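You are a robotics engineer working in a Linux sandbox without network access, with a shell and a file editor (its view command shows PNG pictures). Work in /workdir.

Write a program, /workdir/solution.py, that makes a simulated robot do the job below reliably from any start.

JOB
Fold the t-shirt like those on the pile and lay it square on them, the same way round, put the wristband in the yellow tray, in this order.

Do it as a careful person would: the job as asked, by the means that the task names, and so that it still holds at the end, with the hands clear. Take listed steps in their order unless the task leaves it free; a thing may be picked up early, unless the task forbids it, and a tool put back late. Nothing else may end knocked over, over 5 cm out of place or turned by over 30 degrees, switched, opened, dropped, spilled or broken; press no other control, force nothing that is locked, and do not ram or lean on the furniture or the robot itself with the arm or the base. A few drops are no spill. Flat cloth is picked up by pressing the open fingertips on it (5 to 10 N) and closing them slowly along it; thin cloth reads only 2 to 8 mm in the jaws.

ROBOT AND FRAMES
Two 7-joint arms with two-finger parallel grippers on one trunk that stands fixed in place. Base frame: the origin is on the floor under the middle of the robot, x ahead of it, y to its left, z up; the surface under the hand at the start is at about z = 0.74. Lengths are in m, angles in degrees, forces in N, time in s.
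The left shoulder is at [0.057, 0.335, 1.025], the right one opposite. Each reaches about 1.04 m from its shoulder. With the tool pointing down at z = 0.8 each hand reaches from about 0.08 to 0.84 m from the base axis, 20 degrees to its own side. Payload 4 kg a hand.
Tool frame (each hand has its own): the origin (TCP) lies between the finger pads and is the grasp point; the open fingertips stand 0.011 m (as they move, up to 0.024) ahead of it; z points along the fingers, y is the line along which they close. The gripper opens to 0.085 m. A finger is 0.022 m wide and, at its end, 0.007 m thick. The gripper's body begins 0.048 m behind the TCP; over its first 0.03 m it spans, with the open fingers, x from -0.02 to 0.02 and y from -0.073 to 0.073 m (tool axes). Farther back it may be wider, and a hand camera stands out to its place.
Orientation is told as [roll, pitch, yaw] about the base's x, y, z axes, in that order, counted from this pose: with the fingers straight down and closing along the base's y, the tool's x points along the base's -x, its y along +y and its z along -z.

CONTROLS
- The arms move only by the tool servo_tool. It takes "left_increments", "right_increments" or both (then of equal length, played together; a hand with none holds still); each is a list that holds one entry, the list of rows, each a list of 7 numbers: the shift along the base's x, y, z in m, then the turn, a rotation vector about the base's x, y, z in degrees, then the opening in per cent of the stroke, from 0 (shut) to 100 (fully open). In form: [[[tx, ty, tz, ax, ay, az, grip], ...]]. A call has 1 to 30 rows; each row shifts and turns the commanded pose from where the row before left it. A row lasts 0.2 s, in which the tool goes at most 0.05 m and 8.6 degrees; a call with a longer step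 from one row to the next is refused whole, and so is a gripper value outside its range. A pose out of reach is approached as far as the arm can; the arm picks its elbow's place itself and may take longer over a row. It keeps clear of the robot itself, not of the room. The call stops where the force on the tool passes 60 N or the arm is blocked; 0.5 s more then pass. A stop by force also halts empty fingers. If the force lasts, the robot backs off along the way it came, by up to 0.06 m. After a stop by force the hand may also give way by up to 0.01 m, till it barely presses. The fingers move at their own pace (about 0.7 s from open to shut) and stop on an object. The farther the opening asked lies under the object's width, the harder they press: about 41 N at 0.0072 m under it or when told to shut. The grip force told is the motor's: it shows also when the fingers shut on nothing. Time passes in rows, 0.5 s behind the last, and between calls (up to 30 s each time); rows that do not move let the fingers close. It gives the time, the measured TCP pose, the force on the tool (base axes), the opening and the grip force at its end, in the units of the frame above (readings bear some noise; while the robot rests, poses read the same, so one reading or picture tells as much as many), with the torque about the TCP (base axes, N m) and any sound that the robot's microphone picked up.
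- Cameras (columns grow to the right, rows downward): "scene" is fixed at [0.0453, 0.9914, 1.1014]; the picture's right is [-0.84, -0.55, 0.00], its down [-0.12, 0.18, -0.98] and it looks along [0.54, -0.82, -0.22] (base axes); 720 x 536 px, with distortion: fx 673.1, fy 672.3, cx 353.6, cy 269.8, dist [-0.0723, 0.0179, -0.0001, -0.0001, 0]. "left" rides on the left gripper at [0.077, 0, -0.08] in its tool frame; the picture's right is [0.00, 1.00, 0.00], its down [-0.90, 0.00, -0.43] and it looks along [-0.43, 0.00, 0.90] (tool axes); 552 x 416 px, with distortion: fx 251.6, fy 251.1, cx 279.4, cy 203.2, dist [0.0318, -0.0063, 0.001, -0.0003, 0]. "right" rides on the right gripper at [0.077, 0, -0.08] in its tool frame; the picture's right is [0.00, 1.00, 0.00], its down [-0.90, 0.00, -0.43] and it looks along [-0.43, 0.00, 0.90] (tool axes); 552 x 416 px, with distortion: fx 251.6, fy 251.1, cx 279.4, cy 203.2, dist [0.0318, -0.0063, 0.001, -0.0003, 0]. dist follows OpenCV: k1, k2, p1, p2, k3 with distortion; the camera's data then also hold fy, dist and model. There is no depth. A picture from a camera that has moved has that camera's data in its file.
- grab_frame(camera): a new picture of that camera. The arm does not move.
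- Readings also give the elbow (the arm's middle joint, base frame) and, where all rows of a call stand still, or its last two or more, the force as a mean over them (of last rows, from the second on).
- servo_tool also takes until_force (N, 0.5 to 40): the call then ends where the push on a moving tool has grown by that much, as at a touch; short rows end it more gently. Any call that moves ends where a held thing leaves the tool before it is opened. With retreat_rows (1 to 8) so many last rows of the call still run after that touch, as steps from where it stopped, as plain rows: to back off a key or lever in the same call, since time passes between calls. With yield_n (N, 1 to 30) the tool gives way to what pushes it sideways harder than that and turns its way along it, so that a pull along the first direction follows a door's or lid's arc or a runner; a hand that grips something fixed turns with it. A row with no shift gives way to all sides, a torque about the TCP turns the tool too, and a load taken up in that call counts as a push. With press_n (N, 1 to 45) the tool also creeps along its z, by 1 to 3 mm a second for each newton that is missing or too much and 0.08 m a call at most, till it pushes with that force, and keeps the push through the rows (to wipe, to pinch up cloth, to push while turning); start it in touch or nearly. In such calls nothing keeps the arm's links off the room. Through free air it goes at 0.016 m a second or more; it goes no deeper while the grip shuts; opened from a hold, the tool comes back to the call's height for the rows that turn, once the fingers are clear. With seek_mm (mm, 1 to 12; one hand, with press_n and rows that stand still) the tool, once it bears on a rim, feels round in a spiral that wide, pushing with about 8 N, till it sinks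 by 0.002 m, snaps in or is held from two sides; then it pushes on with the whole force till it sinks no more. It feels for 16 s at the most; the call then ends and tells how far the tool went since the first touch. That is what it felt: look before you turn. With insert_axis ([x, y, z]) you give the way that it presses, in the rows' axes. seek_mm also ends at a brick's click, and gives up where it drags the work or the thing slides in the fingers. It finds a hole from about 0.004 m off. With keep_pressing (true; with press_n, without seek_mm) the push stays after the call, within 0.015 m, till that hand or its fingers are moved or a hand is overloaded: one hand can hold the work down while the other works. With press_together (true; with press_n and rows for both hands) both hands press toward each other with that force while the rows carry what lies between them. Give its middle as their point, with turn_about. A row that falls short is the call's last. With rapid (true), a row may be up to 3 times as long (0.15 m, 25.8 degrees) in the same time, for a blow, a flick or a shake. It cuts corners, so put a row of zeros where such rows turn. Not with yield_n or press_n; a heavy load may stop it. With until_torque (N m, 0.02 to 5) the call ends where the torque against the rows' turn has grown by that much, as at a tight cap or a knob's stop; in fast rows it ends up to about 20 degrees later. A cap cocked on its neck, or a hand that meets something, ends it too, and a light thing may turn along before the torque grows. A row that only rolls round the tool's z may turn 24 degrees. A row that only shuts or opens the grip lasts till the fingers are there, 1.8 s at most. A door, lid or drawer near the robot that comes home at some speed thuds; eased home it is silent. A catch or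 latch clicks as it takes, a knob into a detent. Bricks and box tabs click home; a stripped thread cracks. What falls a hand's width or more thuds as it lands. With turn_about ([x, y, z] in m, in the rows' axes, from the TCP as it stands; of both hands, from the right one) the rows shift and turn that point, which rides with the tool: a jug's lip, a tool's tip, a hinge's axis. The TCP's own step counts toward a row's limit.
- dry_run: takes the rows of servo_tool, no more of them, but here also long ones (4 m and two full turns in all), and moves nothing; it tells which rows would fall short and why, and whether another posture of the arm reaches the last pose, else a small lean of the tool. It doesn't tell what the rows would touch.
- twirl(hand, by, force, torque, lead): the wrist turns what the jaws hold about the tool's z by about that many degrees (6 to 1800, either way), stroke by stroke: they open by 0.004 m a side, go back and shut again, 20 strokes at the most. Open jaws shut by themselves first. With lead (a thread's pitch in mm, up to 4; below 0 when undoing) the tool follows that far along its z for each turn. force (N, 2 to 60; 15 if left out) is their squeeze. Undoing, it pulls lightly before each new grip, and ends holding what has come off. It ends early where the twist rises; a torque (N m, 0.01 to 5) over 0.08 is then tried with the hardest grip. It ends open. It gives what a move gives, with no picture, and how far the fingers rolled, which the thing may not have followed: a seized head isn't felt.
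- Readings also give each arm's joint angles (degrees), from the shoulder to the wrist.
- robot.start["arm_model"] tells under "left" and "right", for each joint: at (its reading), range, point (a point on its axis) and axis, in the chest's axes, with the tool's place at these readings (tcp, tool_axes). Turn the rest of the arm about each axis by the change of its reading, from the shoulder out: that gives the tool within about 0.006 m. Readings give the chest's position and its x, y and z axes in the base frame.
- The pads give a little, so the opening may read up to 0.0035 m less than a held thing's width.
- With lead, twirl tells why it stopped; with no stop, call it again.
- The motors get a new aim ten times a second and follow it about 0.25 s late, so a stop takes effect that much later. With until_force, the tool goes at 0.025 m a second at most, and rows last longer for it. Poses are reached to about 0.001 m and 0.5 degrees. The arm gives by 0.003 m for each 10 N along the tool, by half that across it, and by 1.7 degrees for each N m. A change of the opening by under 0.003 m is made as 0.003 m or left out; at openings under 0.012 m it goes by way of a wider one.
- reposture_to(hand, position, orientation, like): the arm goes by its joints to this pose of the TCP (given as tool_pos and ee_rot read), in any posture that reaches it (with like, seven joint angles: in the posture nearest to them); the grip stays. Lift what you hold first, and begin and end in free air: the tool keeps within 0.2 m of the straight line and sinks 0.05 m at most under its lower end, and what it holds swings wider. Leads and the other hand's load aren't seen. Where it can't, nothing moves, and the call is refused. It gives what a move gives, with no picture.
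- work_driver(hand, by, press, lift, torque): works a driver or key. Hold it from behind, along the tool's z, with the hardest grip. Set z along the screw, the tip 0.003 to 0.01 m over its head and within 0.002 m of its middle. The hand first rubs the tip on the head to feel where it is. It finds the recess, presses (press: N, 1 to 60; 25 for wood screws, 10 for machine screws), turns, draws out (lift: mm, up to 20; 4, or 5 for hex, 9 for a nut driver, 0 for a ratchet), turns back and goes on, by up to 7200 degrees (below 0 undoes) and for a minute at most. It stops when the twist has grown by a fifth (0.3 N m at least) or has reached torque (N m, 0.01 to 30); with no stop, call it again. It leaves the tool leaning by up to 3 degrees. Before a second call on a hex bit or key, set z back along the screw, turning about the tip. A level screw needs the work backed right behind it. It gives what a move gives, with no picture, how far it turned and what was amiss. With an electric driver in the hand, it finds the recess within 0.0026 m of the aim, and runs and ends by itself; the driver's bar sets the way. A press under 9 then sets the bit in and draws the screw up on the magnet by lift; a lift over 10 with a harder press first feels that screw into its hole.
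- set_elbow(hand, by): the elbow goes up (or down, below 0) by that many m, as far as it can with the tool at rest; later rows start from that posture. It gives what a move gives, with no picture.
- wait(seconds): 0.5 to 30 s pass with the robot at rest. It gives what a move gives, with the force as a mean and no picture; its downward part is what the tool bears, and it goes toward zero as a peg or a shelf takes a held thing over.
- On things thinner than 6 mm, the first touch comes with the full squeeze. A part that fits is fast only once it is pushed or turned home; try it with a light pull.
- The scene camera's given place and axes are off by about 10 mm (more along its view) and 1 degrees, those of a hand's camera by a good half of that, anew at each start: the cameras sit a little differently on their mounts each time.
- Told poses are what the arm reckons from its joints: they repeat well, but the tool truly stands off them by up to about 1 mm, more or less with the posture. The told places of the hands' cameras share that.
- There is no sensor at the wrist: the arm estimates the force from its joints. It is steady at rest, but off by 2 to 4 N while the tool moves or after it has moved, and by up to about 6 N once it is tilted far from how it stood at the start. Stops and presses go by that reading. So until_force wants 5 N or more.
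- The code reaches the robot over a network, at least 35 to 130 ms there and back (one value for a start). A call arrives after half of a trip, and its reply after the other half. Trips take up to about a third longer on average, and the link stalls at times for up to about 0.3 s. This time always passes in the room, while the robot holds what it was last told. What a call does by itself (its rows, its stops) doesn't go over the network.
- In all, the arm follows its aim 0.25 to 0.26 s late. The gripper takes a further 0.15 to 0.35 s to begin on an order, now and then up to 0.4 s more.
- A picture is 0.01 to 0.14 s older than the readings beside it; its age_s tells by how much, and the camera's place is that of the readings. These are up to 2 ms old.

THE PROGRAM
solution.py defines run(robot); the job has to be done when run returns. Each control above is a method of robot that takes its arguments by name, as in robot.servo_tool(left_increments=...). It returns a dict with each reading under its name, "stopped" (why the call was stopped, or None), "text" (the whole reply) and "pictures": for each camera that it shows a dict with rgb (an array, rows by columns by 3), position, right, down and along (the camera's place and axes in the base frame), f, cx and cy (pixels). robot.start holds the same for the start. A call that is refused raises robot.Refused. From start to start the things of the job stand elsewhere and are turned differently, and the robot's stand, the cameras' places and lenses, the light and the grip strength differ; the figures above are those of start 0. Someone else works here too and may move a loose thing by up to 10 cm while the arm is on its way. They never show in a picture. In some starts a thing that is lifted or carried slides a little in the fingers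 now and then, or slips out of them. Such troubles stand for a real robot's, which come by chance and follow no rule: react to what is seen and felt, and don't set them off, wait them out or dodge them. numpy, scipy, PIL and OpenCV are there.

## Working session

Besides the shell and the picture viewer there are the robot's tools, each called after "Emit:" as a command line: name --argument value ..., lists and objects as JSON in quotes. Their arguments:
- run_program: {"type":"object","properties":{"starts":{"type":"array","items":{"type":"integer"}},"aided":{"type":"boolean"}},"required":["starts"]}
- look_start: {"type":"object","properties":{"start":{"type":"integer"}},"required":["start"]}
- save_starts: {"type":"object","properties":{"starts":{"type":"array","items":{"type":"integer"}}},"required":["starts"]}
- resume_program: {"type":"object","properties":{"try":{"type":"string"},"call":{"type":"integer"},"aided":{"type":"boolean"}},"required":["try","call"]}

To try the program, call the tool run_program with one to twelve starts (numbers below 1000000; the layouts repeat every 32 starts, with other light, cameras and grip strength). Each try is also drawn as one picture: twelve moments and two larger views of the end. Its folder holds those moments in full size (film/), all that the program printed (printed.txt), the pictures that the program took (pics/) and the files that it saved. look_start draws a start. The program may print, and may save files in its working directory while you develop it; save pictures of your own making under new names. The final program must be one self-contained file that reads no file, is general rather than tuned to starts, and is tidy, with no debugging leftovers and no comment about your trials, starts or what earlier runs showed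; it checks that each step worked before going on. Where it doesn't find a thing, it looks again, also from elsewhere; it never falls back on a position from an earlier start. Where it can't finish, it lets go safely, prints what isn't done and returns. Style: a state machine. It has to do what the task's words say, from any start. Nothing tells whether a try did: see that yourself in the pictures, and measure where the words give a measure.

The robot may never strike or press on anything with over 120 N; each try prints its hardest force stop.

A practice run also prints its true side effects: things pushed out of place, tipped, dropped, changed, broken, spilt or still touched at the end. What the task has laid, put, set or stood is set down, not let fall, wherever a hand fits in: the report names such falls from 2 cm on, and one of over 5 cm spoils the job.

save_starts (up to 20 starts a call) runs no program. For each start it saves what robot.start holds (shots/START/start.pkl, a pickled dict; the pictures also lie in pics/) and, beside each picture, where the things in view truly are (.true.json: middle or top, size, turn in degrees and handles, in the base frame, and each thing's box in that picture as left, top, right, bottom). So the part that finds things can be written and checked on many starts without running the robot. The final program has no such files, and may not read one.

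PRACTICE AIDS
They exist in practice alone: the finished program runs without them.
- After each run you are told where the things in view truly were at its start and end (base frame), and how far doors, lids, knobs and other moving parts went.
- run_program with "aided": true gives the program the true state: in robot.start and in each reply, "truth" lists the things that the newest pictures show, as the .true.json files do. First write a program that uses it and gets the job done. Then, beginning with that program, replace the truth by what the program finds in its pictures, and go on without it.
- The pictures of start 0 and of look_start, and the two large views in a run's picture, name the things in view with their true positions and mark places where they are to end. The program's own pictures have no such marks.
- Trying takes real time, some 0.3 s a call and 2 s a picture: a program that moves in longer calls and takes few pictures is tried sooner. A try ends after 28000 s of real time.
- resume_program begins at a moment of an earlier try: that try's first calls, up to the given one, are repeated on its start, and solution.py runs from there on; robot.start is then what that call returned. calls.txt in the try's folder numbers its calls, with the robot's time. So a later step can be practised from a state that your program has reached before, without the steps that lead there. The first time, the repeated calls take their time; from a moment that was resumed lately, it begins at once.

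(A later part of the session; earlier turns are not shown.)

```bash
cd /workdir && cat src/d_arms.py
```

```text
# ---------------------------------------------------------------------------------------------- arms

REST = {"left": np.array([0.5, 0.25, 1.1]), "right": np.array([0.5, -0.25, 1.1])}
ELBOW_UP = (-3, 20, -20, 69, 7, 92, -16)        # joint angles at rest
ELBOW_OUT = (-28, 37, -80, 68, 37, 102, -41)    # the right arm at rest, leaving room for the left one under it


def aim(azimuth, tilt=0.0):
    """Tool axes with the camera on the side of the azimuth and the fingers leaning that way (degrees)."""
    return Rotation.from_euler("ZY", [azimuth, -tilt], degrees=True).as_matrix() @ np.diag([1.0, -1.0, -1.0])


def turned(axes, about, degrees):
    return Rotation.from_rotvec(unit(about) * degrees, degrees=True).as_matrix() @ axes


def shortfall(opening):
    """By how much the fingertips stand back, at this opening, from where they are when shut."""
    return 0.0571 - math.sqrt(0.0571 ** 2 - (opening / 2 - 0.0046) ** 2)


def within_reach(hand, tip, axes):
    """The axes leant by the least that leaves the wrist neither too near to the shoulder nor too far from it."""
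    distance = np.linalg.norm(tip - SHOULDER[hand])
    outward = (tip - SHOULDER[hand]) / distance
    angle = math.acos(np.clip(outward @ axes[:, 2], -1, 1))
    least, most = (math.acos(np.clip((distance ** 2 + WRIST ** 2 - span ** 2) / (2 * distance * WRIST), -1, 1))
                   for span in SPAN)
    change = np.clip(angle, least, most) - angle
    return turned(axes, np.cross(outward, axes[:, 2]), math.degrees(change)) if change else axes


def upright(hand, tip, azimuth, wanted=0):
    """Tool axes at this azimuth, with the tilt nearest to the wanted one that the arm reaches and has room for."""
    inward = 1 if hand == "right" else -1
    for tilt in sorted(range(-40, 66), key=lambda value: abs(value - wanted)):
        wrist = tip - WRIST * aim(azimuth, tilt)[:, 2]
        crowds_other_arm = inward * wrist[1] > 0.15 and wrist[0] < 0.45
        if 0.29 <= np.linalg.norm(wrist - SHOULDER[hand]) <= 0.705 and not crowds_other_arm:
            return aim(azimuth, tilt)
    return aim(azimuth, 55)


def azimuth_of(hand, point):
    """The direction from the hand's shoulder to a point."""
    return math.degrees(math.atan2(point[1] - SHOULDER[hand][1], point[0] - SHOULDER[hand][0]))


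def lean_for(hand, tip):
    """How far the fingers have to lean away from the shoulder to reach a point."""
    return math.degrees(math.asin(upright(hand, tip, azimuth_of(hand, tip))[2, 0]))


class Goal:
    """Where a hand's fingertips go, how it is turned and how far it opens; what is left out stays as it is."""

    def __init__(self, tip=None, axes=None, opening=None):
        self.tip = None if tip is None else np.array(tip, float)
        self.axes = axes
        self.opening = opening

    def after(self, before):
        return Goal(*(old if new is None else new for new, old in zip(vars(self).values(), vars(before).values())))


class Arms:
    """Moves the fingertips along straight lines between goals."""

    def __init__(self, robot):
        self.robot = robot
        self.reading = dict(robot.start)
        self.now = {hand: self.measured(hand) for hand in HANDS}

    def measured(self, hand):
        axes = Rotation.from_euler("xyz", self.reading[hand + "_ee_rot"], degrees=True).as_matrix()
        axes = axes @ np.diag([-1.0, 1.0, -1.0])
        return Goal(self.reading[hand + "_tool_pos"] + TIP * axes[:, 2], axes, self.opening(hand))

    def opening(self, hand):
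        return self.reading[hand + "_opening"]

    def load(self, hand):
        return np.linalg.norm(self.reading[hand + "_force"])

    def tip(self, hand):
        return self.now[hand].tip.copy()

    def axes(self, hand):
        return self.now[hand].axes

    def holds(self, hand):
        return self.opening(hand) > self.now[hand].opening + 0.001 and self.reading[hand + "_finger_force"] > 1.5

    def take_stock(self, hands):
        """Goes on from where the hands truly are."""
        for hand in hands:
            here = self.measured(hand)
            self.now[hand] = Goal(here.tip, here.axes, self.now[hand].opening)

    @staticmethod
    def row(before, after):
        shift = (after.tip - TIP * after.axes[:, 2]) - (before.tip - TIP * before.axes[:, 2])
        turn = Rotation.from_matrix(after.axes @ before.axes.T).as_rotvec(degrees=True)
        return [float(value) for value in (*shift, *turn, np.clip(100 * after.opening / STROKE, 0, 100))]

    def steps(self, start, goals, stride, ramp):
        """The poses of both hands, row by row, up to the next goals; speed is gained and lost over `ramp` rows."""
        ends = {hand: goals[hand].after(start[hand]) for hand in HANDS if hand in goals}
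        longest = max(np.linalg.norm(end.tip - start[hand].tip) for hand, end in ends.items())
        for count in range(max(goals.get("rows", 1), math.ceil(longest / stride - 1e-6)), 120):
            poses = [start]
            for part in np.cumsum(np.convolve(np.ones(count), np.ones(ramp))) / (count * ramp):
                pose = dict(start)
                for hand, end in ends.items():
                    begin = start[hand]
                    tip = begin.tip + part * (end.tip - begin.tip)
                    turn = Rotation.from_matrix(end.axes @ begin.axes.T).as_rotvec()
                    axes = within_reach(hand, tip, Rotation.from_rotvec(part * turn).as_matrix() @ begin.axes)
                    pose[hand] = Goal(tip, axes, begin.opening + part * (end.opening - begin.opening))
                poses.append(pose)
            rows = np.array([self.row(a[hand], b[hand]) for a, b in zip(poses, poses[1:]) for hand in ends])
            if np.linalg.norm(rows[:, :3], axis=1).max() < 0.0495 and np.linalg.norm(rows[:, 3:6], axis=1).max() < 8.5:
                return poses[1:]
        raise Setback("a move cannot be planned")

    def move(self, *waypoints, stride=0.045, ramp=1, per_call=30, slack=0.012, **options):
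        """Goes through waypoints, each a dict of a goal for each hand that moves and perhaps a least row count."""
        hands = [hand for hand in HANDS if any(hand in goals for goals in waypoints)]
        if not hands:
            return
        poses = [self.now]
        for goals in waypoints:
            poses += self.steps(poses[-1], goals, stride, ramp)
        calls = math.ceil((len(poses) - 1) / per_call)
        for batch in np.array_split(np.arange(1, len(poses)), calls):
            rows = {hand + "_increments": [[self.row(poses[i - 1][hand], poses[i][hand]) for i in batch]]
                    for hand in hands}
            reply = self.robot.servo_tool(**rows, **options)
            self.reading.update(reply)
            self.now = dict(poses[batch[-1]])
            astray = max(np.linalg.norm(self.measured(hand).tip - self.tip(hand)) for hand in hands)
            fell_short = astray > (0.012 if "out of reach" in reply["text"] else GIVE)
            if reply["stopped"] or fell_short:
                self.take_stock(hands)
            if reply["stopped"]:
                lagging = "blocked" in reply["stopped"] and max(self.load(hand) for hand in hands) < 12
                raise (OutOfReach if lagging else Setback)("a move was stopped: " + reply["stopped"])
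            if fell_short and astray > slack:
                raise OutOfReach("a move fell short")

    def feel(self, hand, tip, force, stride=0.005):
        """Goes slowly toward a point, but only until the hand touches something."""
        with contextlib.suppress(Setback):
            self.move({hand: Goal(tip)}, stride=stride, until_force=force)

    def rise(self, height):
        """Lifts the hands that are lower; if they cannot go straight up, they also head for their resting places."""
        def way_up(part):
            return {hand: Goal(np.append((self.tip(hand) + part * (REST[hand] - self.tip(hand)))[:2], height))
                    for hand in HANDS if self.tip(hand)[2] < height - 0.02}

        try:
            self.move(way_up(0))
        except OutOfReach:
            self.move(way_up(0.3))

    def regroup(self, **postures):
        """Takes the hands to their resting places and the arms into known postures, which leave room for a move."""
        goals = {hand: Goal(REST[hand], aim(0), 0.0) for hand in postures}
        self.rise(0.9)
        joints = {hand: self.reading[hand + "_joint angles"] for hand in postures}
        if all(angles[5] > 0 and abs(angles[6]) < 110 for angles in joints.values()):
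            with contextlib.suppress(OutOfReach):
                self.move(goals)
        for hand, posture in postures.items():
            if np.abs(np.subtract(self.reading[hand + "_joint angles"], posture)).max() > 15:
                self.reading.update(self.robot.reposture_to(hand=hand, position=(REST[hand] + TIP * UP).tolist(),
                                                            orientation=[0, 0, 180], like=list(posture)))
                self.take_stock([hand])
        self.move(goals)

    def release(self):
        """Sets down gently whatever the hands hold, lets go of it and rises."""
        self.reading.update(self.robot.wait(seconds=0.5))
        self.take_stock(HANDS)
        holders = [hand for hand in HANDS if self.holds(hand)]
        if holders:
            with contextlib.suppress(Setback):
                self.move({hand: Goal(np.minimum(self.tip(hand), [np.inf, np.inf, 0.85])) for hand in holders},
                          per_call=13)
            for hand in holders:
                self.feel(hand, np.append(self.tip(hand)[:2], TABLE + 0.004), 6)
        shut = [hand for hand in HANDS if hand in holders or self.opening(hand) < 0.01 and self.tip(hand)[2] < 0.85]
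        if shut:
            self.move({"rows": 3, **{hand: Goal(opening=self.opening(hand) + 0.025) for hand in shut}})
        self.rise(0.9)


class Pinch:
    """Open fingertips pressed on cloth on either side of a point; the hand slides so far while they shut."""

    def __init__(self, point, axes, gap, depth, slide=(0.0, 0.0, 0.0)):
        self.point = point + UP * (0.008 * abs(axes[2, 0]) - depth)
        self.axes = axes
        self.gap = gap
        self.slide = np.array(slide)

    def above(self, height, shut=False):
        return Goal(self.point + height * UP, self.axes, 0.0 if shut else self.gap)

    def stage(self, asked, reached):
        """Asks the fingers to shut by a part of the gap, and keeps their pressure at the part they have reached."""
        tip = self.point + asked * self.slide + shortfall(self.gap * (1 - reached)) * self.axes[:, 2]
        return Goal(tip, opening=self.gap * (1 - asked))
```

```bash
cd /workdir && cat src/e_job.py
```

```text
# ---------------------------------------------------------------------------------------------- the job

ONE_LAYER = 0.0022      # least opening of fingers that hold a pinch of one layer of cloth
TWO_LAYERS = 0.0044
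WAIST = 0.003           # by how much the strip's middle comes out narrower than its fold lines are aimed
COLLAR_LEAD = 0.032     # by how much the collar half is longer than the hem half, which it has to cover
INSET = {"left": 0.078, "right": 0.074}     # held so far from its edges, the strip hangs with its sides folded
STRETCH = 0.032         # by how much the hands move apart to keep the strip taut
CLEARANCE = 0.045       # how high the hanging strip's end is carried over the pile
NEAT = 0.025            # how far the folded shirt's edges may lie off those of the pile
RELAY = np.array([0.56, 0.0])               # where the wristband is passed from one hand to the other


class State(enum.Enum):
    SURVEY = "survey"
    DRAW_IN = "draw_in"
    TURN_OVER = "turn_over"
    INSPECT = "inspect"
    TUCK_SIDE = "tuck_side"
    STACK = "stack"
    CHECK_PILE = "check_pile"
    FIND_BAND = "find_band"
    TAKE_BAND = "take_band"
    RELAY_BAND = "relay_band"
    PUT_BAND = "put_band"
    CHECK_TRAY = "check_tray"
    DONE = "done"


# For each state: how many setbacks it may meet, and the state that follows one.
PLAN = {State.SURVEY: (3, State.SURVEY),
        State.DRAW_IN: (2, State.SURVEY),
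        State.TURN_OVER: (2, State.INSPECT),
        State.INSPECT: (3, State.INSPECT),
        State.TUCK_SIDE: (2, State.INSPECT),
        State.STACK: (2, State.INSPECT),
        State.CHECK_PILE: (2, State.CHECK_PILE),
        State.FIND_BAND: (2, State.FIND_BAND),
        State.TAKE_BAND: (6, State.FIND_BAND),
        State.RELAY_BAND: (5, State.FIND_BAND),
        State.PUT_BAND: (5, State.FIND_BAND),
        State.CHECK_TRAY: (3, State.FIND_BAND)}
MOST_STEPS = 60


class Job:
    """The state machine: each state is a method that does one step and returns the next state."""

    def __init__(self, robot):
        self.robot = robot
        self.arms = Arms(robot)
        self.mounts = {hand: np.zeros(6) for hand in HANDS}
        self.setbacks = collections.Counter()
        self.undone = {"shirt": "the shirt is not folded and laid on the pile",
                       "wristband": "the wristband is not in the yellow tray"}
        self.flat = self.shirt = self.pile = self.tray = self.band = None
        self.shirt_y = self.half_width = None
        self.draws = 0
        self.lifted = False
        self.holder = self.lean = self.offset = self.grip_height = None

    def work(self):
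        state = State.SURVEY
        for _ in range(MOST_STEPS):
            state = self.step(state)
            if state is State.DONE:
                break
        with contextlib.suppress(Setback, self.robot.Refused):
            self.arms.release()
            self.arms.regroup(left=ELBOW_UP, right=ELBOW_UP)
        print("Not done: %s." % "; ".join(self.undone.values()) if self.undone else "The job is done.")

    def step(self, state):
        try:
            return getattr(self, state.value)()
        except (Setback, self.robot.Refused, ValueError) as trouble:
            print("Setback in %s: %s" % (state.name, trouble))
        with contextlib.suppress(Setback, self.robot.Refused):
            self.arms.release()
        self.setbacks[state] += 1
        allowed, fallback = PLAN[state]
        return fallback if self.setbacks[state] <= allowed else State.DONE

    # ------------------------------------------------------------------ looking

    def view(self, hand):
        return View(hand, self.robot.grab_frame(camera=hand)["pictures"][hand], self.arms.opening(hand) < 0.01)

    def views_from(self, state, **places):
        """Pictures with the fingertips at (x, y, z, azimuth, tilt); each setback of the state shifts those places."""
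        shift = ((0, 0, 0), (-0.02, 0.05, 0.03), (0.02, -0.05, 0.02), (-0.04, 0, 0.05))[self.setbacks[state] % 4]
        self.arms.rise(0.88)
        self.arms.move({hand: Goal(np.add(place[:3], shift), aim(*place[3:]), 0.0) for hand, place in places.items()})
        return [self.view(hand) for hand in places]

    def look_at_pile(self, state, middle):
        x, y = middle
        views = [self.views_from(state, right=(x - 0.072, y + aside, 1.235, 0, 10))[0] for aside in (0.13, 0)]
        return Pile(views[::-1], self.mounts, middle)

    def lies_as_seen(self, mask, points):
        """Whether the cloth round these points, under the hands, still lies where the mask has it."""
        top = TopView([self.view(hand) for hand in HANDS], self.mounts)
        near = np.min([np.linalg.norm(top.xy - point[:2], axis=2) for point in points], axis=0) < 0.08
        cloth = top.maps["blue"] > BLUE_LEVEL
        bare = ~cloth & (top.maps["light"] > BARE_LEVEL)
        added = cloth & ~ndimage.binary_dilation(mask, iterations=8)
        missing = bare & ndimage.binary_erosion(mask, iterations=8)
        changed = (added | missing) & near & top.seen & ~self.pile.covers(top.xy, 0.02)
        return changed.sum() * CELL ** 2 < 0.001

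    def survey(self):
        """Looks over the table, sets the cameras right and measures the spread shirt and the pile."""
        self.arms.regroup(left=ELBOW_UP, right=ELBOW_UP)
        views = self.views_from(State.SURVEY, left=(0.5, 0.5, 1.15, 90, 10), right=(0.5, -0.45, 1.15, -90, 10))
        for x, tilt in ((0.66, 20), (0.34, 10)):
            views += self.views_from(State.SURVEY, left=(x, 0.3, 1.17, 0, tilt), right=(x, -0.15, 1.17, 0, tilt))
        top = TopView(views, self.mounts)
        if len(top.cloths()) < 2:
            raise Setback("the shirt and the pile are not both in view")
        self.mounts = calibrate(views, top.xy[top.cloths()[0]])
        top = TopView(views, self.mounts)
        shirt, pile = top.cloths()[:2]
        self.pile = self.look_at_pile(State.SURVEY, top.xy[pile].mean(0))
        self.flat = FlatShirt(top, shirt, 2 * self.pile.length - 0.01)
        self.shirt_y = self.flat.frame.origin[1]
        self.half_width = (self.pile.width + WAIST) / 2
        top = TopView(views, self.mounts, TABLE + 0.015)
        band = band_in(top)
        self.band = band and band.middle
        self.tray = tray_in(top) or self.search(tray_in, "yellow tray", None)
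        return State.DRAW_IN if self.overhang() > 0.028 and self.draws < 2 else State.TURN_OVER

    def overhang(self):
        """How far the spread shirt's right hem corner hangs over the table's edge, along which the pile lies."""
        return self.pile.frame.origin[0] - self.flat.frame.at(0, -self.flat.width / 2)[0]

    def inspect(self):
        """Looks at the shirt on the table, checks the last fold and goes on by how far the shirt has come."""
        self.arms.regroup(left=ELBOW_UP, right=ELBOW_UP)
        edge, y = self.pile.frame.origin[0], self.shirt_y
        views = []
        for x, tilt in ((edge + 0.12, 10), (edge + 0.38, 20)):
            views += self.views_from(State.INSPECT, left=(x, y + 0.14, 1.17, 0, tilt),
                                     right=(x, y - 0.14, 1.17, 0, tilt))
        top = TopView(views, self.mounts)
        beside_pile = top.cloths(~self.pile.covers(top.xy, 0.012))
        masks = [mask for mask in beside_pile if abs(top.xy[mask][:, 1].mean() - y) < 0.25]
        if not masks:
            if self.lifted:
                return State.CHECK_PILE
            raise Setback("the shirt is not in view")
        if emblem_in(top, masks[0]) is None:
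            return State.SURVEY
        self.shirt = shirt = TurnedShirt(top, masks[0], self.flat)
        folds = [-shirt.right, shirt.left] if shirt.narrow else [-shirt.right]
        misfit = max(abs(fold @ [1, u] - self.half_width) for fold in folds for u in (0.08, 0.62))
        if abs(shirt.hem) > 0.06 or misfit > 0.06:
            raise Setback("the shirt does not lie flat and straight")
        return State.STACK if shirt.narrow else State.TUCK_SIDE

    # ------------------------------------------------------------------ handling cloth

    def reach_for(self, mask, pinches):
        """Brings the open fingers close over the cloth, after making sure that it still lies where it was seen."""
        self.arms.move({hand: pinch.above(0.1, shut=True) for hand, pinch in pinches.items()})
        if not self.lies_as_seen(mask, [pinch.point for pinch in pinches.values()]):
            raise Setback("the shirt has been moved")
        self.arms.move(*({hand: pinch.above(height) for hand, pinch in pinches.items()} for height in (0.06, 0.016)))

    def take_cloth(self, mask, thickness, rows, **pinches):
        """Pinches the cloth with both hands; one that gets too little spreads it out again and presses harder."""
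        arms = self.arms
        self.reach_for(mask, pinches)

        def stages(parts):
            return [{hand: pinch.stage(asked, reached) for hand, pinch in pinches.items()}
                    for asked, reached in zip([*parts[1:], parts[-1]], parts)]

        parts = np.linspace(0, 1, rows + 1)
        for attempt in range(3):
            if attempt:
                arms.move(*stages(parts[::-1]))
                for pinch in pinches.values():
                    pinch.point = pinch.point - 0.001 * UP
            arms.move({"rows": 2, **{hand: pinch.stage(0, 0) for hand, pinch in pinches.items()}}, *stages(parts))
            pinches = {hand: pinch for hand, pinch in pinches.items() if arms.opening(hand) < thickness}
            if not pinches:
                break
        if min(arms.opening(hand) for hand in HANDS) < ONE_LAYER:
            raise Setback("the cloth stays on the table")
        self.carry({hand: Goal(arms.tip(hand) + 0.03 * UP) for hand in HANDS})

    def carry(self, *waypoints, ramp=1, per_call=13):
        """Moves the held cloth; a move that falls short is taken up again toward its end."""
        try:
            self.arms.move(*waypoints, stride=0.04, ramp=ramp, per_call=per_call)
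        except OutOfReach:
            self.arms.move(waypoints[-1], stride=0.04, per_call=13, slack=0.04)
        if min(self.arms.opening(hand) for hand in HANDS) < 0.001:
            raise Setback("the cloth has slipped from the fingers")

    def let_go(self, away, tilt=0.0, apart=0.03):
        """Opens the fingers and draws them off the cloth: along it, tilting them that way, and then up and apart."""
        arms, about = self.arms, np.cross(away, UP)
        rise = {"left": np.array([0, apart, 0.06]), "right": np.array([0, 0, 0.06])}
        arms.move({hand: Goal(opening=0.03) for hand in HANDS},
                  {hand: Goal(arms.tip(hand) + away, turned(arms.axes(hand), about, tilt)) for hand in HANDS},
                  {hand: Goal(arms.tip(hand) + 1.25 * away + rise[hand]) for hand in HANDS})

    # ------------------------------------------------------------------ folding

    def draw_in(self):
        """Slides the shirt wholly onto the table, with the fingertips pressed on its shoulders."""
        arms, frame = self.arms, self.flat.frame
        shift = (self.overhang() - 0.015) * frame.along
        spots = {hand: frame.at(self.flat.length - 0.075, v) for hand, v in zip(HANDS, (0.15, -0.15))}
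        presses = {hand: Pinch(spot, upright(hand, spot + shift, frame.heading, 15), 0.03, 0.001)
                   for hand, spot in spots.items()}
        arms.regroup(left=ELBOW_UP, right=ELBOW_UP)
        self.reach_for(self.flat.mask, presses)
        self.draws += 1
        arms.move({"rows": 2, **{hand: press.stage(0, 0) for hand, press in presses.items()}},
                  {"rows": 6, **{hand: Goal(press.stage(0, 0).tip + shift) for hand, press in presses.items()}})
        arms.move({hand: Goal(arms.tip(hand) + 0.04 * UP) for hand in HANDS})
        return State.SURVEY

    def free_place(self, far_hold):
        """A frame for the turned shirt that is clear of the pile and the tray, with its far hold within reach."""
        taken = max(self.pile.outline[:, 1].max(), self.tray.middle[1] + self.tray.size[1] / 2)
        least = taken + 0.025 + self.half_width
        for y in np.append(np.arange(-0.03, least, -0.005), least):
            frame = Frame((self.pile.frame.origin[0] - 0.012, y), 0.0)
            if np.linalg.norm(frame.at(*far_hold) - SHOULDER["right"]) < REACH - 0.025:
                break
        return frame

    def turn_over(self):
        """Carries the right side over by its hem corner and its sleeve's upper edge, which keeps the shoulder taut."""
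        flat, half, gap = self.flat, self.half_width, 0.044
        near_v, far_v = flat.width / 2 + 0.002 - gap, flat.cuff - 0.094
        near_u = max(0.016, self.pile.frame.origin[0] + 0.01 - flat.frame.at(0, -near_v)[0])
        far_u = flat.sleeve_edge @ [1, far_v] - 0.016
        twist = math.degrees(math.atan(-flat.sleeve_edge[1]))
        place = self.free_place((far_u, far_v))
        near_slide = flat.frame.across * gap / 2
        far_slide = turned(near_slide, UP, -twist)
        corner, sleeve = flat.frame.at(near_u, -near_v) - near_slide, flat.frame.at(far_u, -far_v) - far_slide
        self.arms.regroup(left=ELBOW_UP, right=ELBOW_OUT)
        self.take_cloth(flat.mask, ONE_LAYER, 5,
                        left=Pinch(corner, aim(flat.frame.heading, -20), gap, 0.0012, near_slide),
                        right=Pinch(sleeve, upright("right", sleeve, flat.frame.heading - twist), gap, 0.0012,
                                    far_slide))

        def both(near, far, roll, azimuth):
            """Goals with the holds at (v, height) in the turned shirt's frame."""
            near_axes = turned(aim(0, -10), place.along, -roll)
            return {"left": Goal(place.at(near_u, near[0], TABLE + near[1]), near_axes),
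                    "right": Goal(place.at(far_u, far[0], TABLE + far[1]), aim(azimuth, 9))}

        near_z, far_z = near_v + half + 0.03, far_v + half - 0.052
        near_end, far_end = near_v + 0.018, far_v - 0.008
        self.shirt_y = place.at(0, 0.08)[1]
        self.carry(both((-half - 0.047, near_z), (-half - 0.155, far_z), 20, 0))
        self.carry(both((0.05 - half, near_z), (0.06 - half, far_z), 20, 0),
                   both((near_end - 0.01, 0.04), (near_end - 0.01, 0.09), 0, twist),
                   both((near_end, 0.016), (far_end, 0.016), 0, twist))
        self.let_go(0.012 * place.across)
        return State.INSPECT

    def tuck_side(self):
        """Lifts the left fold line till the side hangs free, and draws that side flat under the shirt."""
        frame, half, gap = self.shirt.frame, self.half_width, 0.052
        near_u = max(self.shirt.hem + 0.03, self.pile.frame.origin[0] + 0.02 - frame.at(0, half)[0])
        far_u = self.flat.length - 0.075
        spots = {"left": frame.at(near_u, half), "right": frame.at(far_u, half)}
        axes = {hand: upright(hand, spot, frame.heading) for hand, spot in spots.items()}
        slide, held, stretch = -frame.across * gap / 2, half - gap / 2, 0.014
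        self.arms.regroup(left=ELBOW_UP, right=ELBOW_OUT)
        self.take_cloth(self.shirt.mask, ONE_LAYER, 6,
                        **{hand: Pinch(spots[hand], axes[hand], gap, 0.0012, slide) for hand in HANDS})

        def both(v, height, *rolls):
            """Goals with the fold line taut at (v, height) in the shirt's frame."""
            return {hand: Goal(frame.at(u, v, TABLE + height), turned(axes[hand], frame.along, -roll))
                    for hand, u, roll in zip(HANDS, (near_u - stretch, far_u + stretch), rolls)}

        self.shirt_y = frame.at(self.flat.length / 2, 0)[1]
        self.carry(both(0.02 - half, half + held + 0.003, 15, 0))
        self.carry(both(-0.045, 0.11, 22, 5), both(0.02, 0.045, 22, 5), both(held + 0.015, 0.016, 30, 10))
        self.let_go(0.02 * frame.across)
        return State.INSPECT

    def touch_pile(self):
        """The height of the pile from a light touch, which is surer than that from the pictures."""
        arms, spot = self.arms, np.append(self.pile.middle, self.pile.top)
        arms.move({"right": Goal(spot + 0.035 * UP, upright("right", spot, 0))})
        arms.feel("right", spot - 0.025 * UP, 5, stride=0.003)
        if abs(arms.tip("right")[2] - spot[2]) > 0.024:
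            raise Setback("the pile is not felt where it is seen")
        return arms.tip("right")[2]

    def landing(self, side, height):
        """How far back over the pile the left hand reaches, and the lean it had best have when it takes the strip."""
        pile = self.pile
        for back in pile.length + np.arange(0.02, -0.03, -0.003):
            tip = pile.frame.at(back, side, height)
            if np.linalg.norm(tip - SHOULDER["left"]) < REACH:
                break
        fingers = within_reach("left", tip, aim(pile.frame.heading - 90))[:, 2]
        return back, np.clip(math.degrees(math.atan2(-fingers[1], -fingers[2])) - 20, 20, 33)

    def stack(self):
        """Lifts the strip across its middle, by both layers of each side, and lays it on the pile, ends first."""
        arms, frame, gap = self.arms, self.shirt.frame, 0.065
        self.pile = pile = self.look_at_pile(State.STACK, self.pile.middle)
        top = self.touch_pile()
        u = (self.flat.length - COLLAR_LEAD) / 2
        hang = self.flat.length - u - gap / 2
        left, right = self.shirt.left @ [1, u], self.shirt.right @ [1, u]
        middle = (left + right) / 2
        holds = {"left": left - INSET["left"], "right": right + INSET["right"]}
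        sides = {hand: holds[hand] - middle + way * STRETCH / 2 for hand, way in zip(HANDS, (1, -1))}
        back, lean = self.landing(sides["left"], top + hang + CLEARANCE)
        leans = {"left": lean, "right": 0}
        axes = {hand: aim(frame.heading - 90, leans[hand]) for hand in HANDS}
        arms.regroup(left=ELBOW_UP, right=ELBOW_UP)
        self.take_cloth(self.shirt.mask, TWO_LAYERS, 7,
                        **{hand: Pinch(frame.at(u, holds[hand]), axes[hand], gap, 0.0007) for hand in HANDS})

        def over_pile(along, height):
            """Goals with the held ridge so far along the pile and so high over it, however the hands must lean."""
            goals = {}
            for hand in HANDS:
                tip = pile.frame.at(along, sides[hand], top + height)
                leant = within_reach(hand, tip, aim(pile.frame.heading - 90, leans[hand]))
                goals[hand] = Goal(tip + 0.016 * (leant[:, 2] - axes[hand][:, 2]), leant)
            return goals

        self.lifted = True
        aloft = {hand: Goal(frame.at(u, middle + sides[hand], top + hang + CLEARANCE)) for hand in HANDS}
        for goals in (aloft, over_pile(back, hang + CLEARANCE)):
            self.carry(goals, ramp=5, per_call=20)
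        slope = [over_pile(*point) for point in np.linspace((back - 0.005, hang + 0.003), (gap / 2 + 0.035, 0.038), 4)]
        self.carry({"rows": 8, **slope[0]})
        self.carry(slope[1])
        self.carry(*slope[2:], over_pile(gap / 2 + 0.004, 0.019))
        # Taut cloth would stay hooked on the open fingertips: the hands ease it, and part only when well above it.
        self.carry({"rows": 2, **{hand: Goal(arms.tip(hand) - way * STRETCH / 4 * pile.frame.across)
                                  for hand, way in zip(HANDS, (1, -1))}})
        self.let_go(0.004 * UP - 0.04 * pile.frame.along, tilt=16, apart=0.0)
        arms.move({"left": Goal(arms.tip("left") + [0.08, 0.15, 0.08]),
                   "right": Goal(arms.tip("right") + [0.08, 0, 0.06])})
        return State.CHECK_PILE

    def check_pile(self):
        """Makes sure that the pile has grown by a shirt, and measures how square that one lies."""
        self.arms.regroup(left=ELBOW_UP, right=ELBOW_UP)
        stacked = self.look_at_pile(State.CHECK_PILE, self.pile.middle)
        if stacked.top < self.pile.top + 0.008:
            raise Setback("the pile has not grown")
        misfit = np.abs(self.pile.bounds(stacked.outline) - self.pile.bounds(self.pile.outline)).max()
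        if misfit > NEAT:
            self.undone["shirt"] = "the folded shirt lies %.0f mm off the edges of the pile" % (1000 * misfit)
        else:
            del self.undone["shirt"]
        return State.FIND_BAND

    # ------------------------------------------------------------------ the wristband

    def small_things(self, hand):
        """A top view at the height of the wristband and the tray, from where the hand is."""
        return TopView([self.view(hand)], self.mounts, TABLE + 0.012)

    def search(self, finder, name, last_seen):
        """Looks for a thing where it was last seen, then all over the table."""
        spots = [] if last_seen is None else [last_seen]
        spots += [(x, y) for y in (0.55, 0.15, -0.2, -0.55) for x in (0.7, 0.4)]
        for x, y in spots:
            hand = "left" if y > 0 else "right"
            azimuth = azimuth_of(hand, (x, y))
            self.arms.regroup(left=ELBOW_UP, right=ELBOW_UP)
            self.arms.move({hand: Goal(np.array([x, y, 1.05]) - 0.1 * aim(azimuth)[:, 0], aim(azimuth, 15))})
            found = finder(self.small_things(hand))
            if found is not None:
                return found
        raise Setback("the %s is nowhere to be seen" % name)

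    def in_tray(self, band):
        return self.tray.nearest_side(band)[0] > BAND - 0.003

    def find_band(self):
        self.tray = self.search(tray_in, "yellow tray", self.tray.middle)
        self.band = self.search(band_in, "wristband", self.band).middle
        return State.CHECK_TRAY if self.in_tray(self.band) else State.TAKE_BAND

    def hover_over_band(self, hand, axes, distance):
        """Holds the open fingers over the wristband, and follows it if it is no longer where it was."""
        for _ in range(4):
            self.arms.move({hand: Goal(np.append(self.band, TABLE) - distance * axes[:, 2], axes, STROKE)})
            band = band_in(self.small_things(hand))
            if band is None:
                break
            shift, self.band = np.linalg.norm(band.middle - self.band), band.middle
            if shift < 0.01:
                return band
        raise Setback("the wristband is not under the hand")

    def take_band(self):
        """Takes the wristband by its wall, one finger inside it; if it leans on the tray, by its raised side."""
        arms = self.arms
        hand = self.holder = "left" if self.band[1] > RELAY[1] + 0.13 else "right"
        end = RELAY if hand == "left" else self.tray.middle
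        self.lean = 5 + max(lean_for(hand, np.append(spot, TABLE)) for spot in (self.band, end))
        axes = aim(azimuth_of(hand, self.band), self.lean)
        arms.regroup(**{other: ELBOW_UP for other in HANDS if other != hand})
        for distance in (0.15, 0.08):
            band = self.hover_over_band(hand, axes, distance)
        inside, outward = self.tray.nearest_side(self.band)
        height = 0.004 + 0.011 * abs(axes[2, 0])
        toward = axes[:, 1] * (-1) ** self.setbacks[State.TAKE_BAND]
        if abs(inside) < BAND - 0.003:
            height, toward = RIM + 0.003, math.copysign(1, inside) * outward
            axes = aim(math.degrees(math.atan2(toward[1], toward[0])) % 180 - 90)
        elif band.size[0] < 0.84 * band.size[1]:
            self.topple(hand, band, axes)
            return State.FIND_BAND
        self.offset = np.array([0, math.copysign(BAND, toward @ axes[:, 1]), 0])
        wall = np.append(self.band, TABLE + height) + axes @ self.offset
        arms.move({hand: Goal(wall + 0.06 * UP, axes, 0.038)}, {"rows": 2, hand: Goal(wall + 0.025 * UP)})
        arms.feel(hand, wall, 8)
        if arms.tip(hand)[2] > wall[2] + 0.007:
            raise Setback("a finger has landed on something")
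        arms.move({"rows": 5, hand: Goal(opening=0.0)}, {"rows": 2, hand: Goal()})
        self.grip_height = min(arms.tip(hand)[2] - TABLE, 0.012)
        azimuth = math.degrees(math.atan2(axes[1, 0], axes[0, 0]))
        self.carry_band(np.append(self.band, TABLE + height + 0.01), azimuth=azimuth)
        return State.RELAY_BAND if hand == "left" else State.PUT_BAND

    def topple(self, hand, band, axes):
        """Lays the wristband flat again when it stands on its edge."""
        way = band.frame.along * math.copysign(1, band.frame.local(RELAY)[0])
        top = np.append(band.middle, TABLE + 1.6 * BAND)
        self.arms.move({hand: Goal(top - 0.04 * way + 0.05 * UP, axes, 0.0)}, {"rows": 3, hand: Goal(top - 0.04 * way)})
        self.arms.feel(hand, top + 0.02 * way, 8)

    def carry_band(self, *bottoms, azimuth=None):
        """Takes the middle of the held wristband's underside through these points."""
        arms, hand = self.arms, self.holder
        for bottom in bottoms:
            axes = aim(azimuth_of(hand, bottom) if azimuth is None else azimuth, self.lean)
            try:
                arms.move({hand: Goal(bottom + axes @ self.offset + self.grip_height * UP, axes)}, stride=0.03)
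            finally:
                self.band = (arms.tip(hand) - arms.axes(hand) @ self.offset)[:2]
            if not arms.holds(hand):
                raise Setback("the wristband is not in the fingers")

    def set_band_down(self, floor):
        arms, hand = self.arms, self.holder
        arms.feel(hand, np.append(arms.tip(hand)[:2], floor + self.grip_height - 0.0015), 6)
        arms.move({"rows": 3, hand: Goal(opening=0.03)}, {"rows": 2, hand: Goal()},
                  {hand: Goal(arms.tip(hand) + 0.14 * UP)})

    def relay_band(self):
        """Sets the wristband down where the right hand, which reaches the tray, can take it."""
        self.carry_band(np.append(RELAY, TABLE + 0.015))
        self.set_band_down(TABLE)
        return State.TAKE_BAND

    def put_band(self):
        """Carries the wristband low past the pile, makes sure of the tray under it and sets it down there."""
        over = TABLE + RIM + 0.012
        ways = [self.band]
        clear = max(self.tray.middle[1] + 0.15, self.pile.outline[:, 1].max() + 0.08)
        if self.band[1] > clear:
            ways.append((self.tray.middle[0], clear))
        self.carry_band(*(np.append(way, over) for way in ways))
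        middle = self.tray.middle
        for _ in range(5):
            self.carry_band(np.append(middle, over), azimuth=np.clip(self.tray.frame.heading, -40, 40))
            tray = tray_in(self.small_things(self.holder), in_part=True)
            if tray is None:
                break
            shift, middle = np.linalg.norm(tray.middle - middle), tray.middle
            if shift < 0.015:
                self.tray = tray
                self.set_band_down(TABLE + 0.004)
                return State.CHECK_TRAY
        raise Setback("the tray is not under the hand")

    def check_tray(self):
        self.arms.rise(0.88)
        azimuth = azimuth_of("right", self.tray.middle)
        lookout = np.append(self.tray.middle, 0.95) - 0.08 * aim(azimuth)[:, 0]
        self.arms.move({"right": Goal(lookout, aim(azimuth, 15), 0.0)})
        top = self.small_things("right")
        tray, band = tray_in(top), band_in(top)
        self.tray = tray or self.tray
        if tray is None or band is None or not self.in_tray(band.middle):
            raise Setback("the wristband does not show in the tray")
        del self.undone["wristband"]
        return State.DONE


def run(robot):
    Job(robot).work()
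```

```bash
cd /workdir; cat dev/fin.py
```

```text
"""fin.py out runs...: measures a clean run from its saved pictures only"""
import sys,os,json,pickle,glob
exec(''.join(open('/workdir/src/'+f).read() for f in('a_head.py','b_sight.py','c_measure.py')))
LAY=pickle.load(open('/workdir/dev/layouts.pkl','rb')); ims=[]
def load(f):
    p={k:np.array(v) if isinstance(v,list) and k!='dist' else v for k,v in json.load(open(f[:-4]+'.json')).items()}
    p['rgb']=cv2.imread(f)[...,::-1].copy(); return f.split('_')[-1][:-4],p
for run in sys.argv[2:]:
    n=int(run.split('start')[1]); lay=LAY[n%32]
    pics=[load(f) for f in sorted(glob.glob('/workdir/runs/%s/pics/*.png'%run)) if not os.path.basename(f).startswith('000')]
    views=[View(c,p) for c,p in pics[:6]]; M={h:np.zeros(6) for h in HANDS}; top=TopView(views,M); M=calibrate(views,top.xy[top.cloths()[0]])
    look=[View(c,p) for c,p in pics if c=='right' and p['position'][2]>1.325]
    try: before=Pile(look[:2][::-1],M,np.array(lay['pile'][:2])); after=Pile(look[-2:][::-1],M,before.middle)
    except Setback as e: print(n,'no measure:',e); continue
    b0,b1=before.bounds(before.outline),before.bounds(after.outline); P=before.frame.local(after.outline)
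    us=np.arange(.025,.335,.004); side=[np.array([(s*P[np.abs(P[:,0]-u)<.003,1]).max() for u in us]) for s in(1,-1)]
    out=[np.percentile(x,98)-np.median(x) for x in side]; F=before.frame
    res=.0012; U,V=np.meshgrid(np.arange(.41,-.04,-res),np.arange(.19,-.19,-res),indexing='ij'); XY=F.origin+U[...,None]*F.along[:2]+V[...,None]*F.across[:2]
    v=look[-1]; a,b=v.project(np.dstack([XY,np.full(U.shape,after.top-.004)]),M['right']); im=cv2.remap(v.picture['rgb'][...,::-1].copy(),a,b,cv2.INTER_CUBIC)
    em=(cv2.remap(v.maps['yellow'],a,b,cv2.INTER_LINEAR)>.15)&(U<.3)&(U>.05)&(np.abs(V)<.1)
    j=lambda x:' '.join('%+3.0f'%(1000*y) for y in x)
    print('%d L%-2d edges(front right back left) %s | size L,W %s | out L,R %s | emblem %s | turn %+.1f | grown %.0f'%(n,n%32,j(b1-b0),j((b1-b0)[2:]-(b1-b0)[:2]),j(out),j([V[em].mean()]),after.frame.heading-F.heading,1000*(after.top-before.top)))
    im=np.clip(im*(115/np.median(im[100:280,80:240])),0,255).astype('u1'); px=lambda u,w:(int((.19-w)/res),int((.41-u)/res))
    cv2.rectangle(im,px(b0[2],b0[3]),px(b0[0],b0[1]),(0,0,255),1); cv2.putText(im,str(n),(4,18),0,.6,(0,0,255),2); ims.append(im)
ims+=[ims[0]*0]*(-len(ims)%4); cv2.imwrite(sys.argv[1],np.vstack([np.hstack(ims[i:i+4]) for i in range(0,len(ims),4)]))
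```

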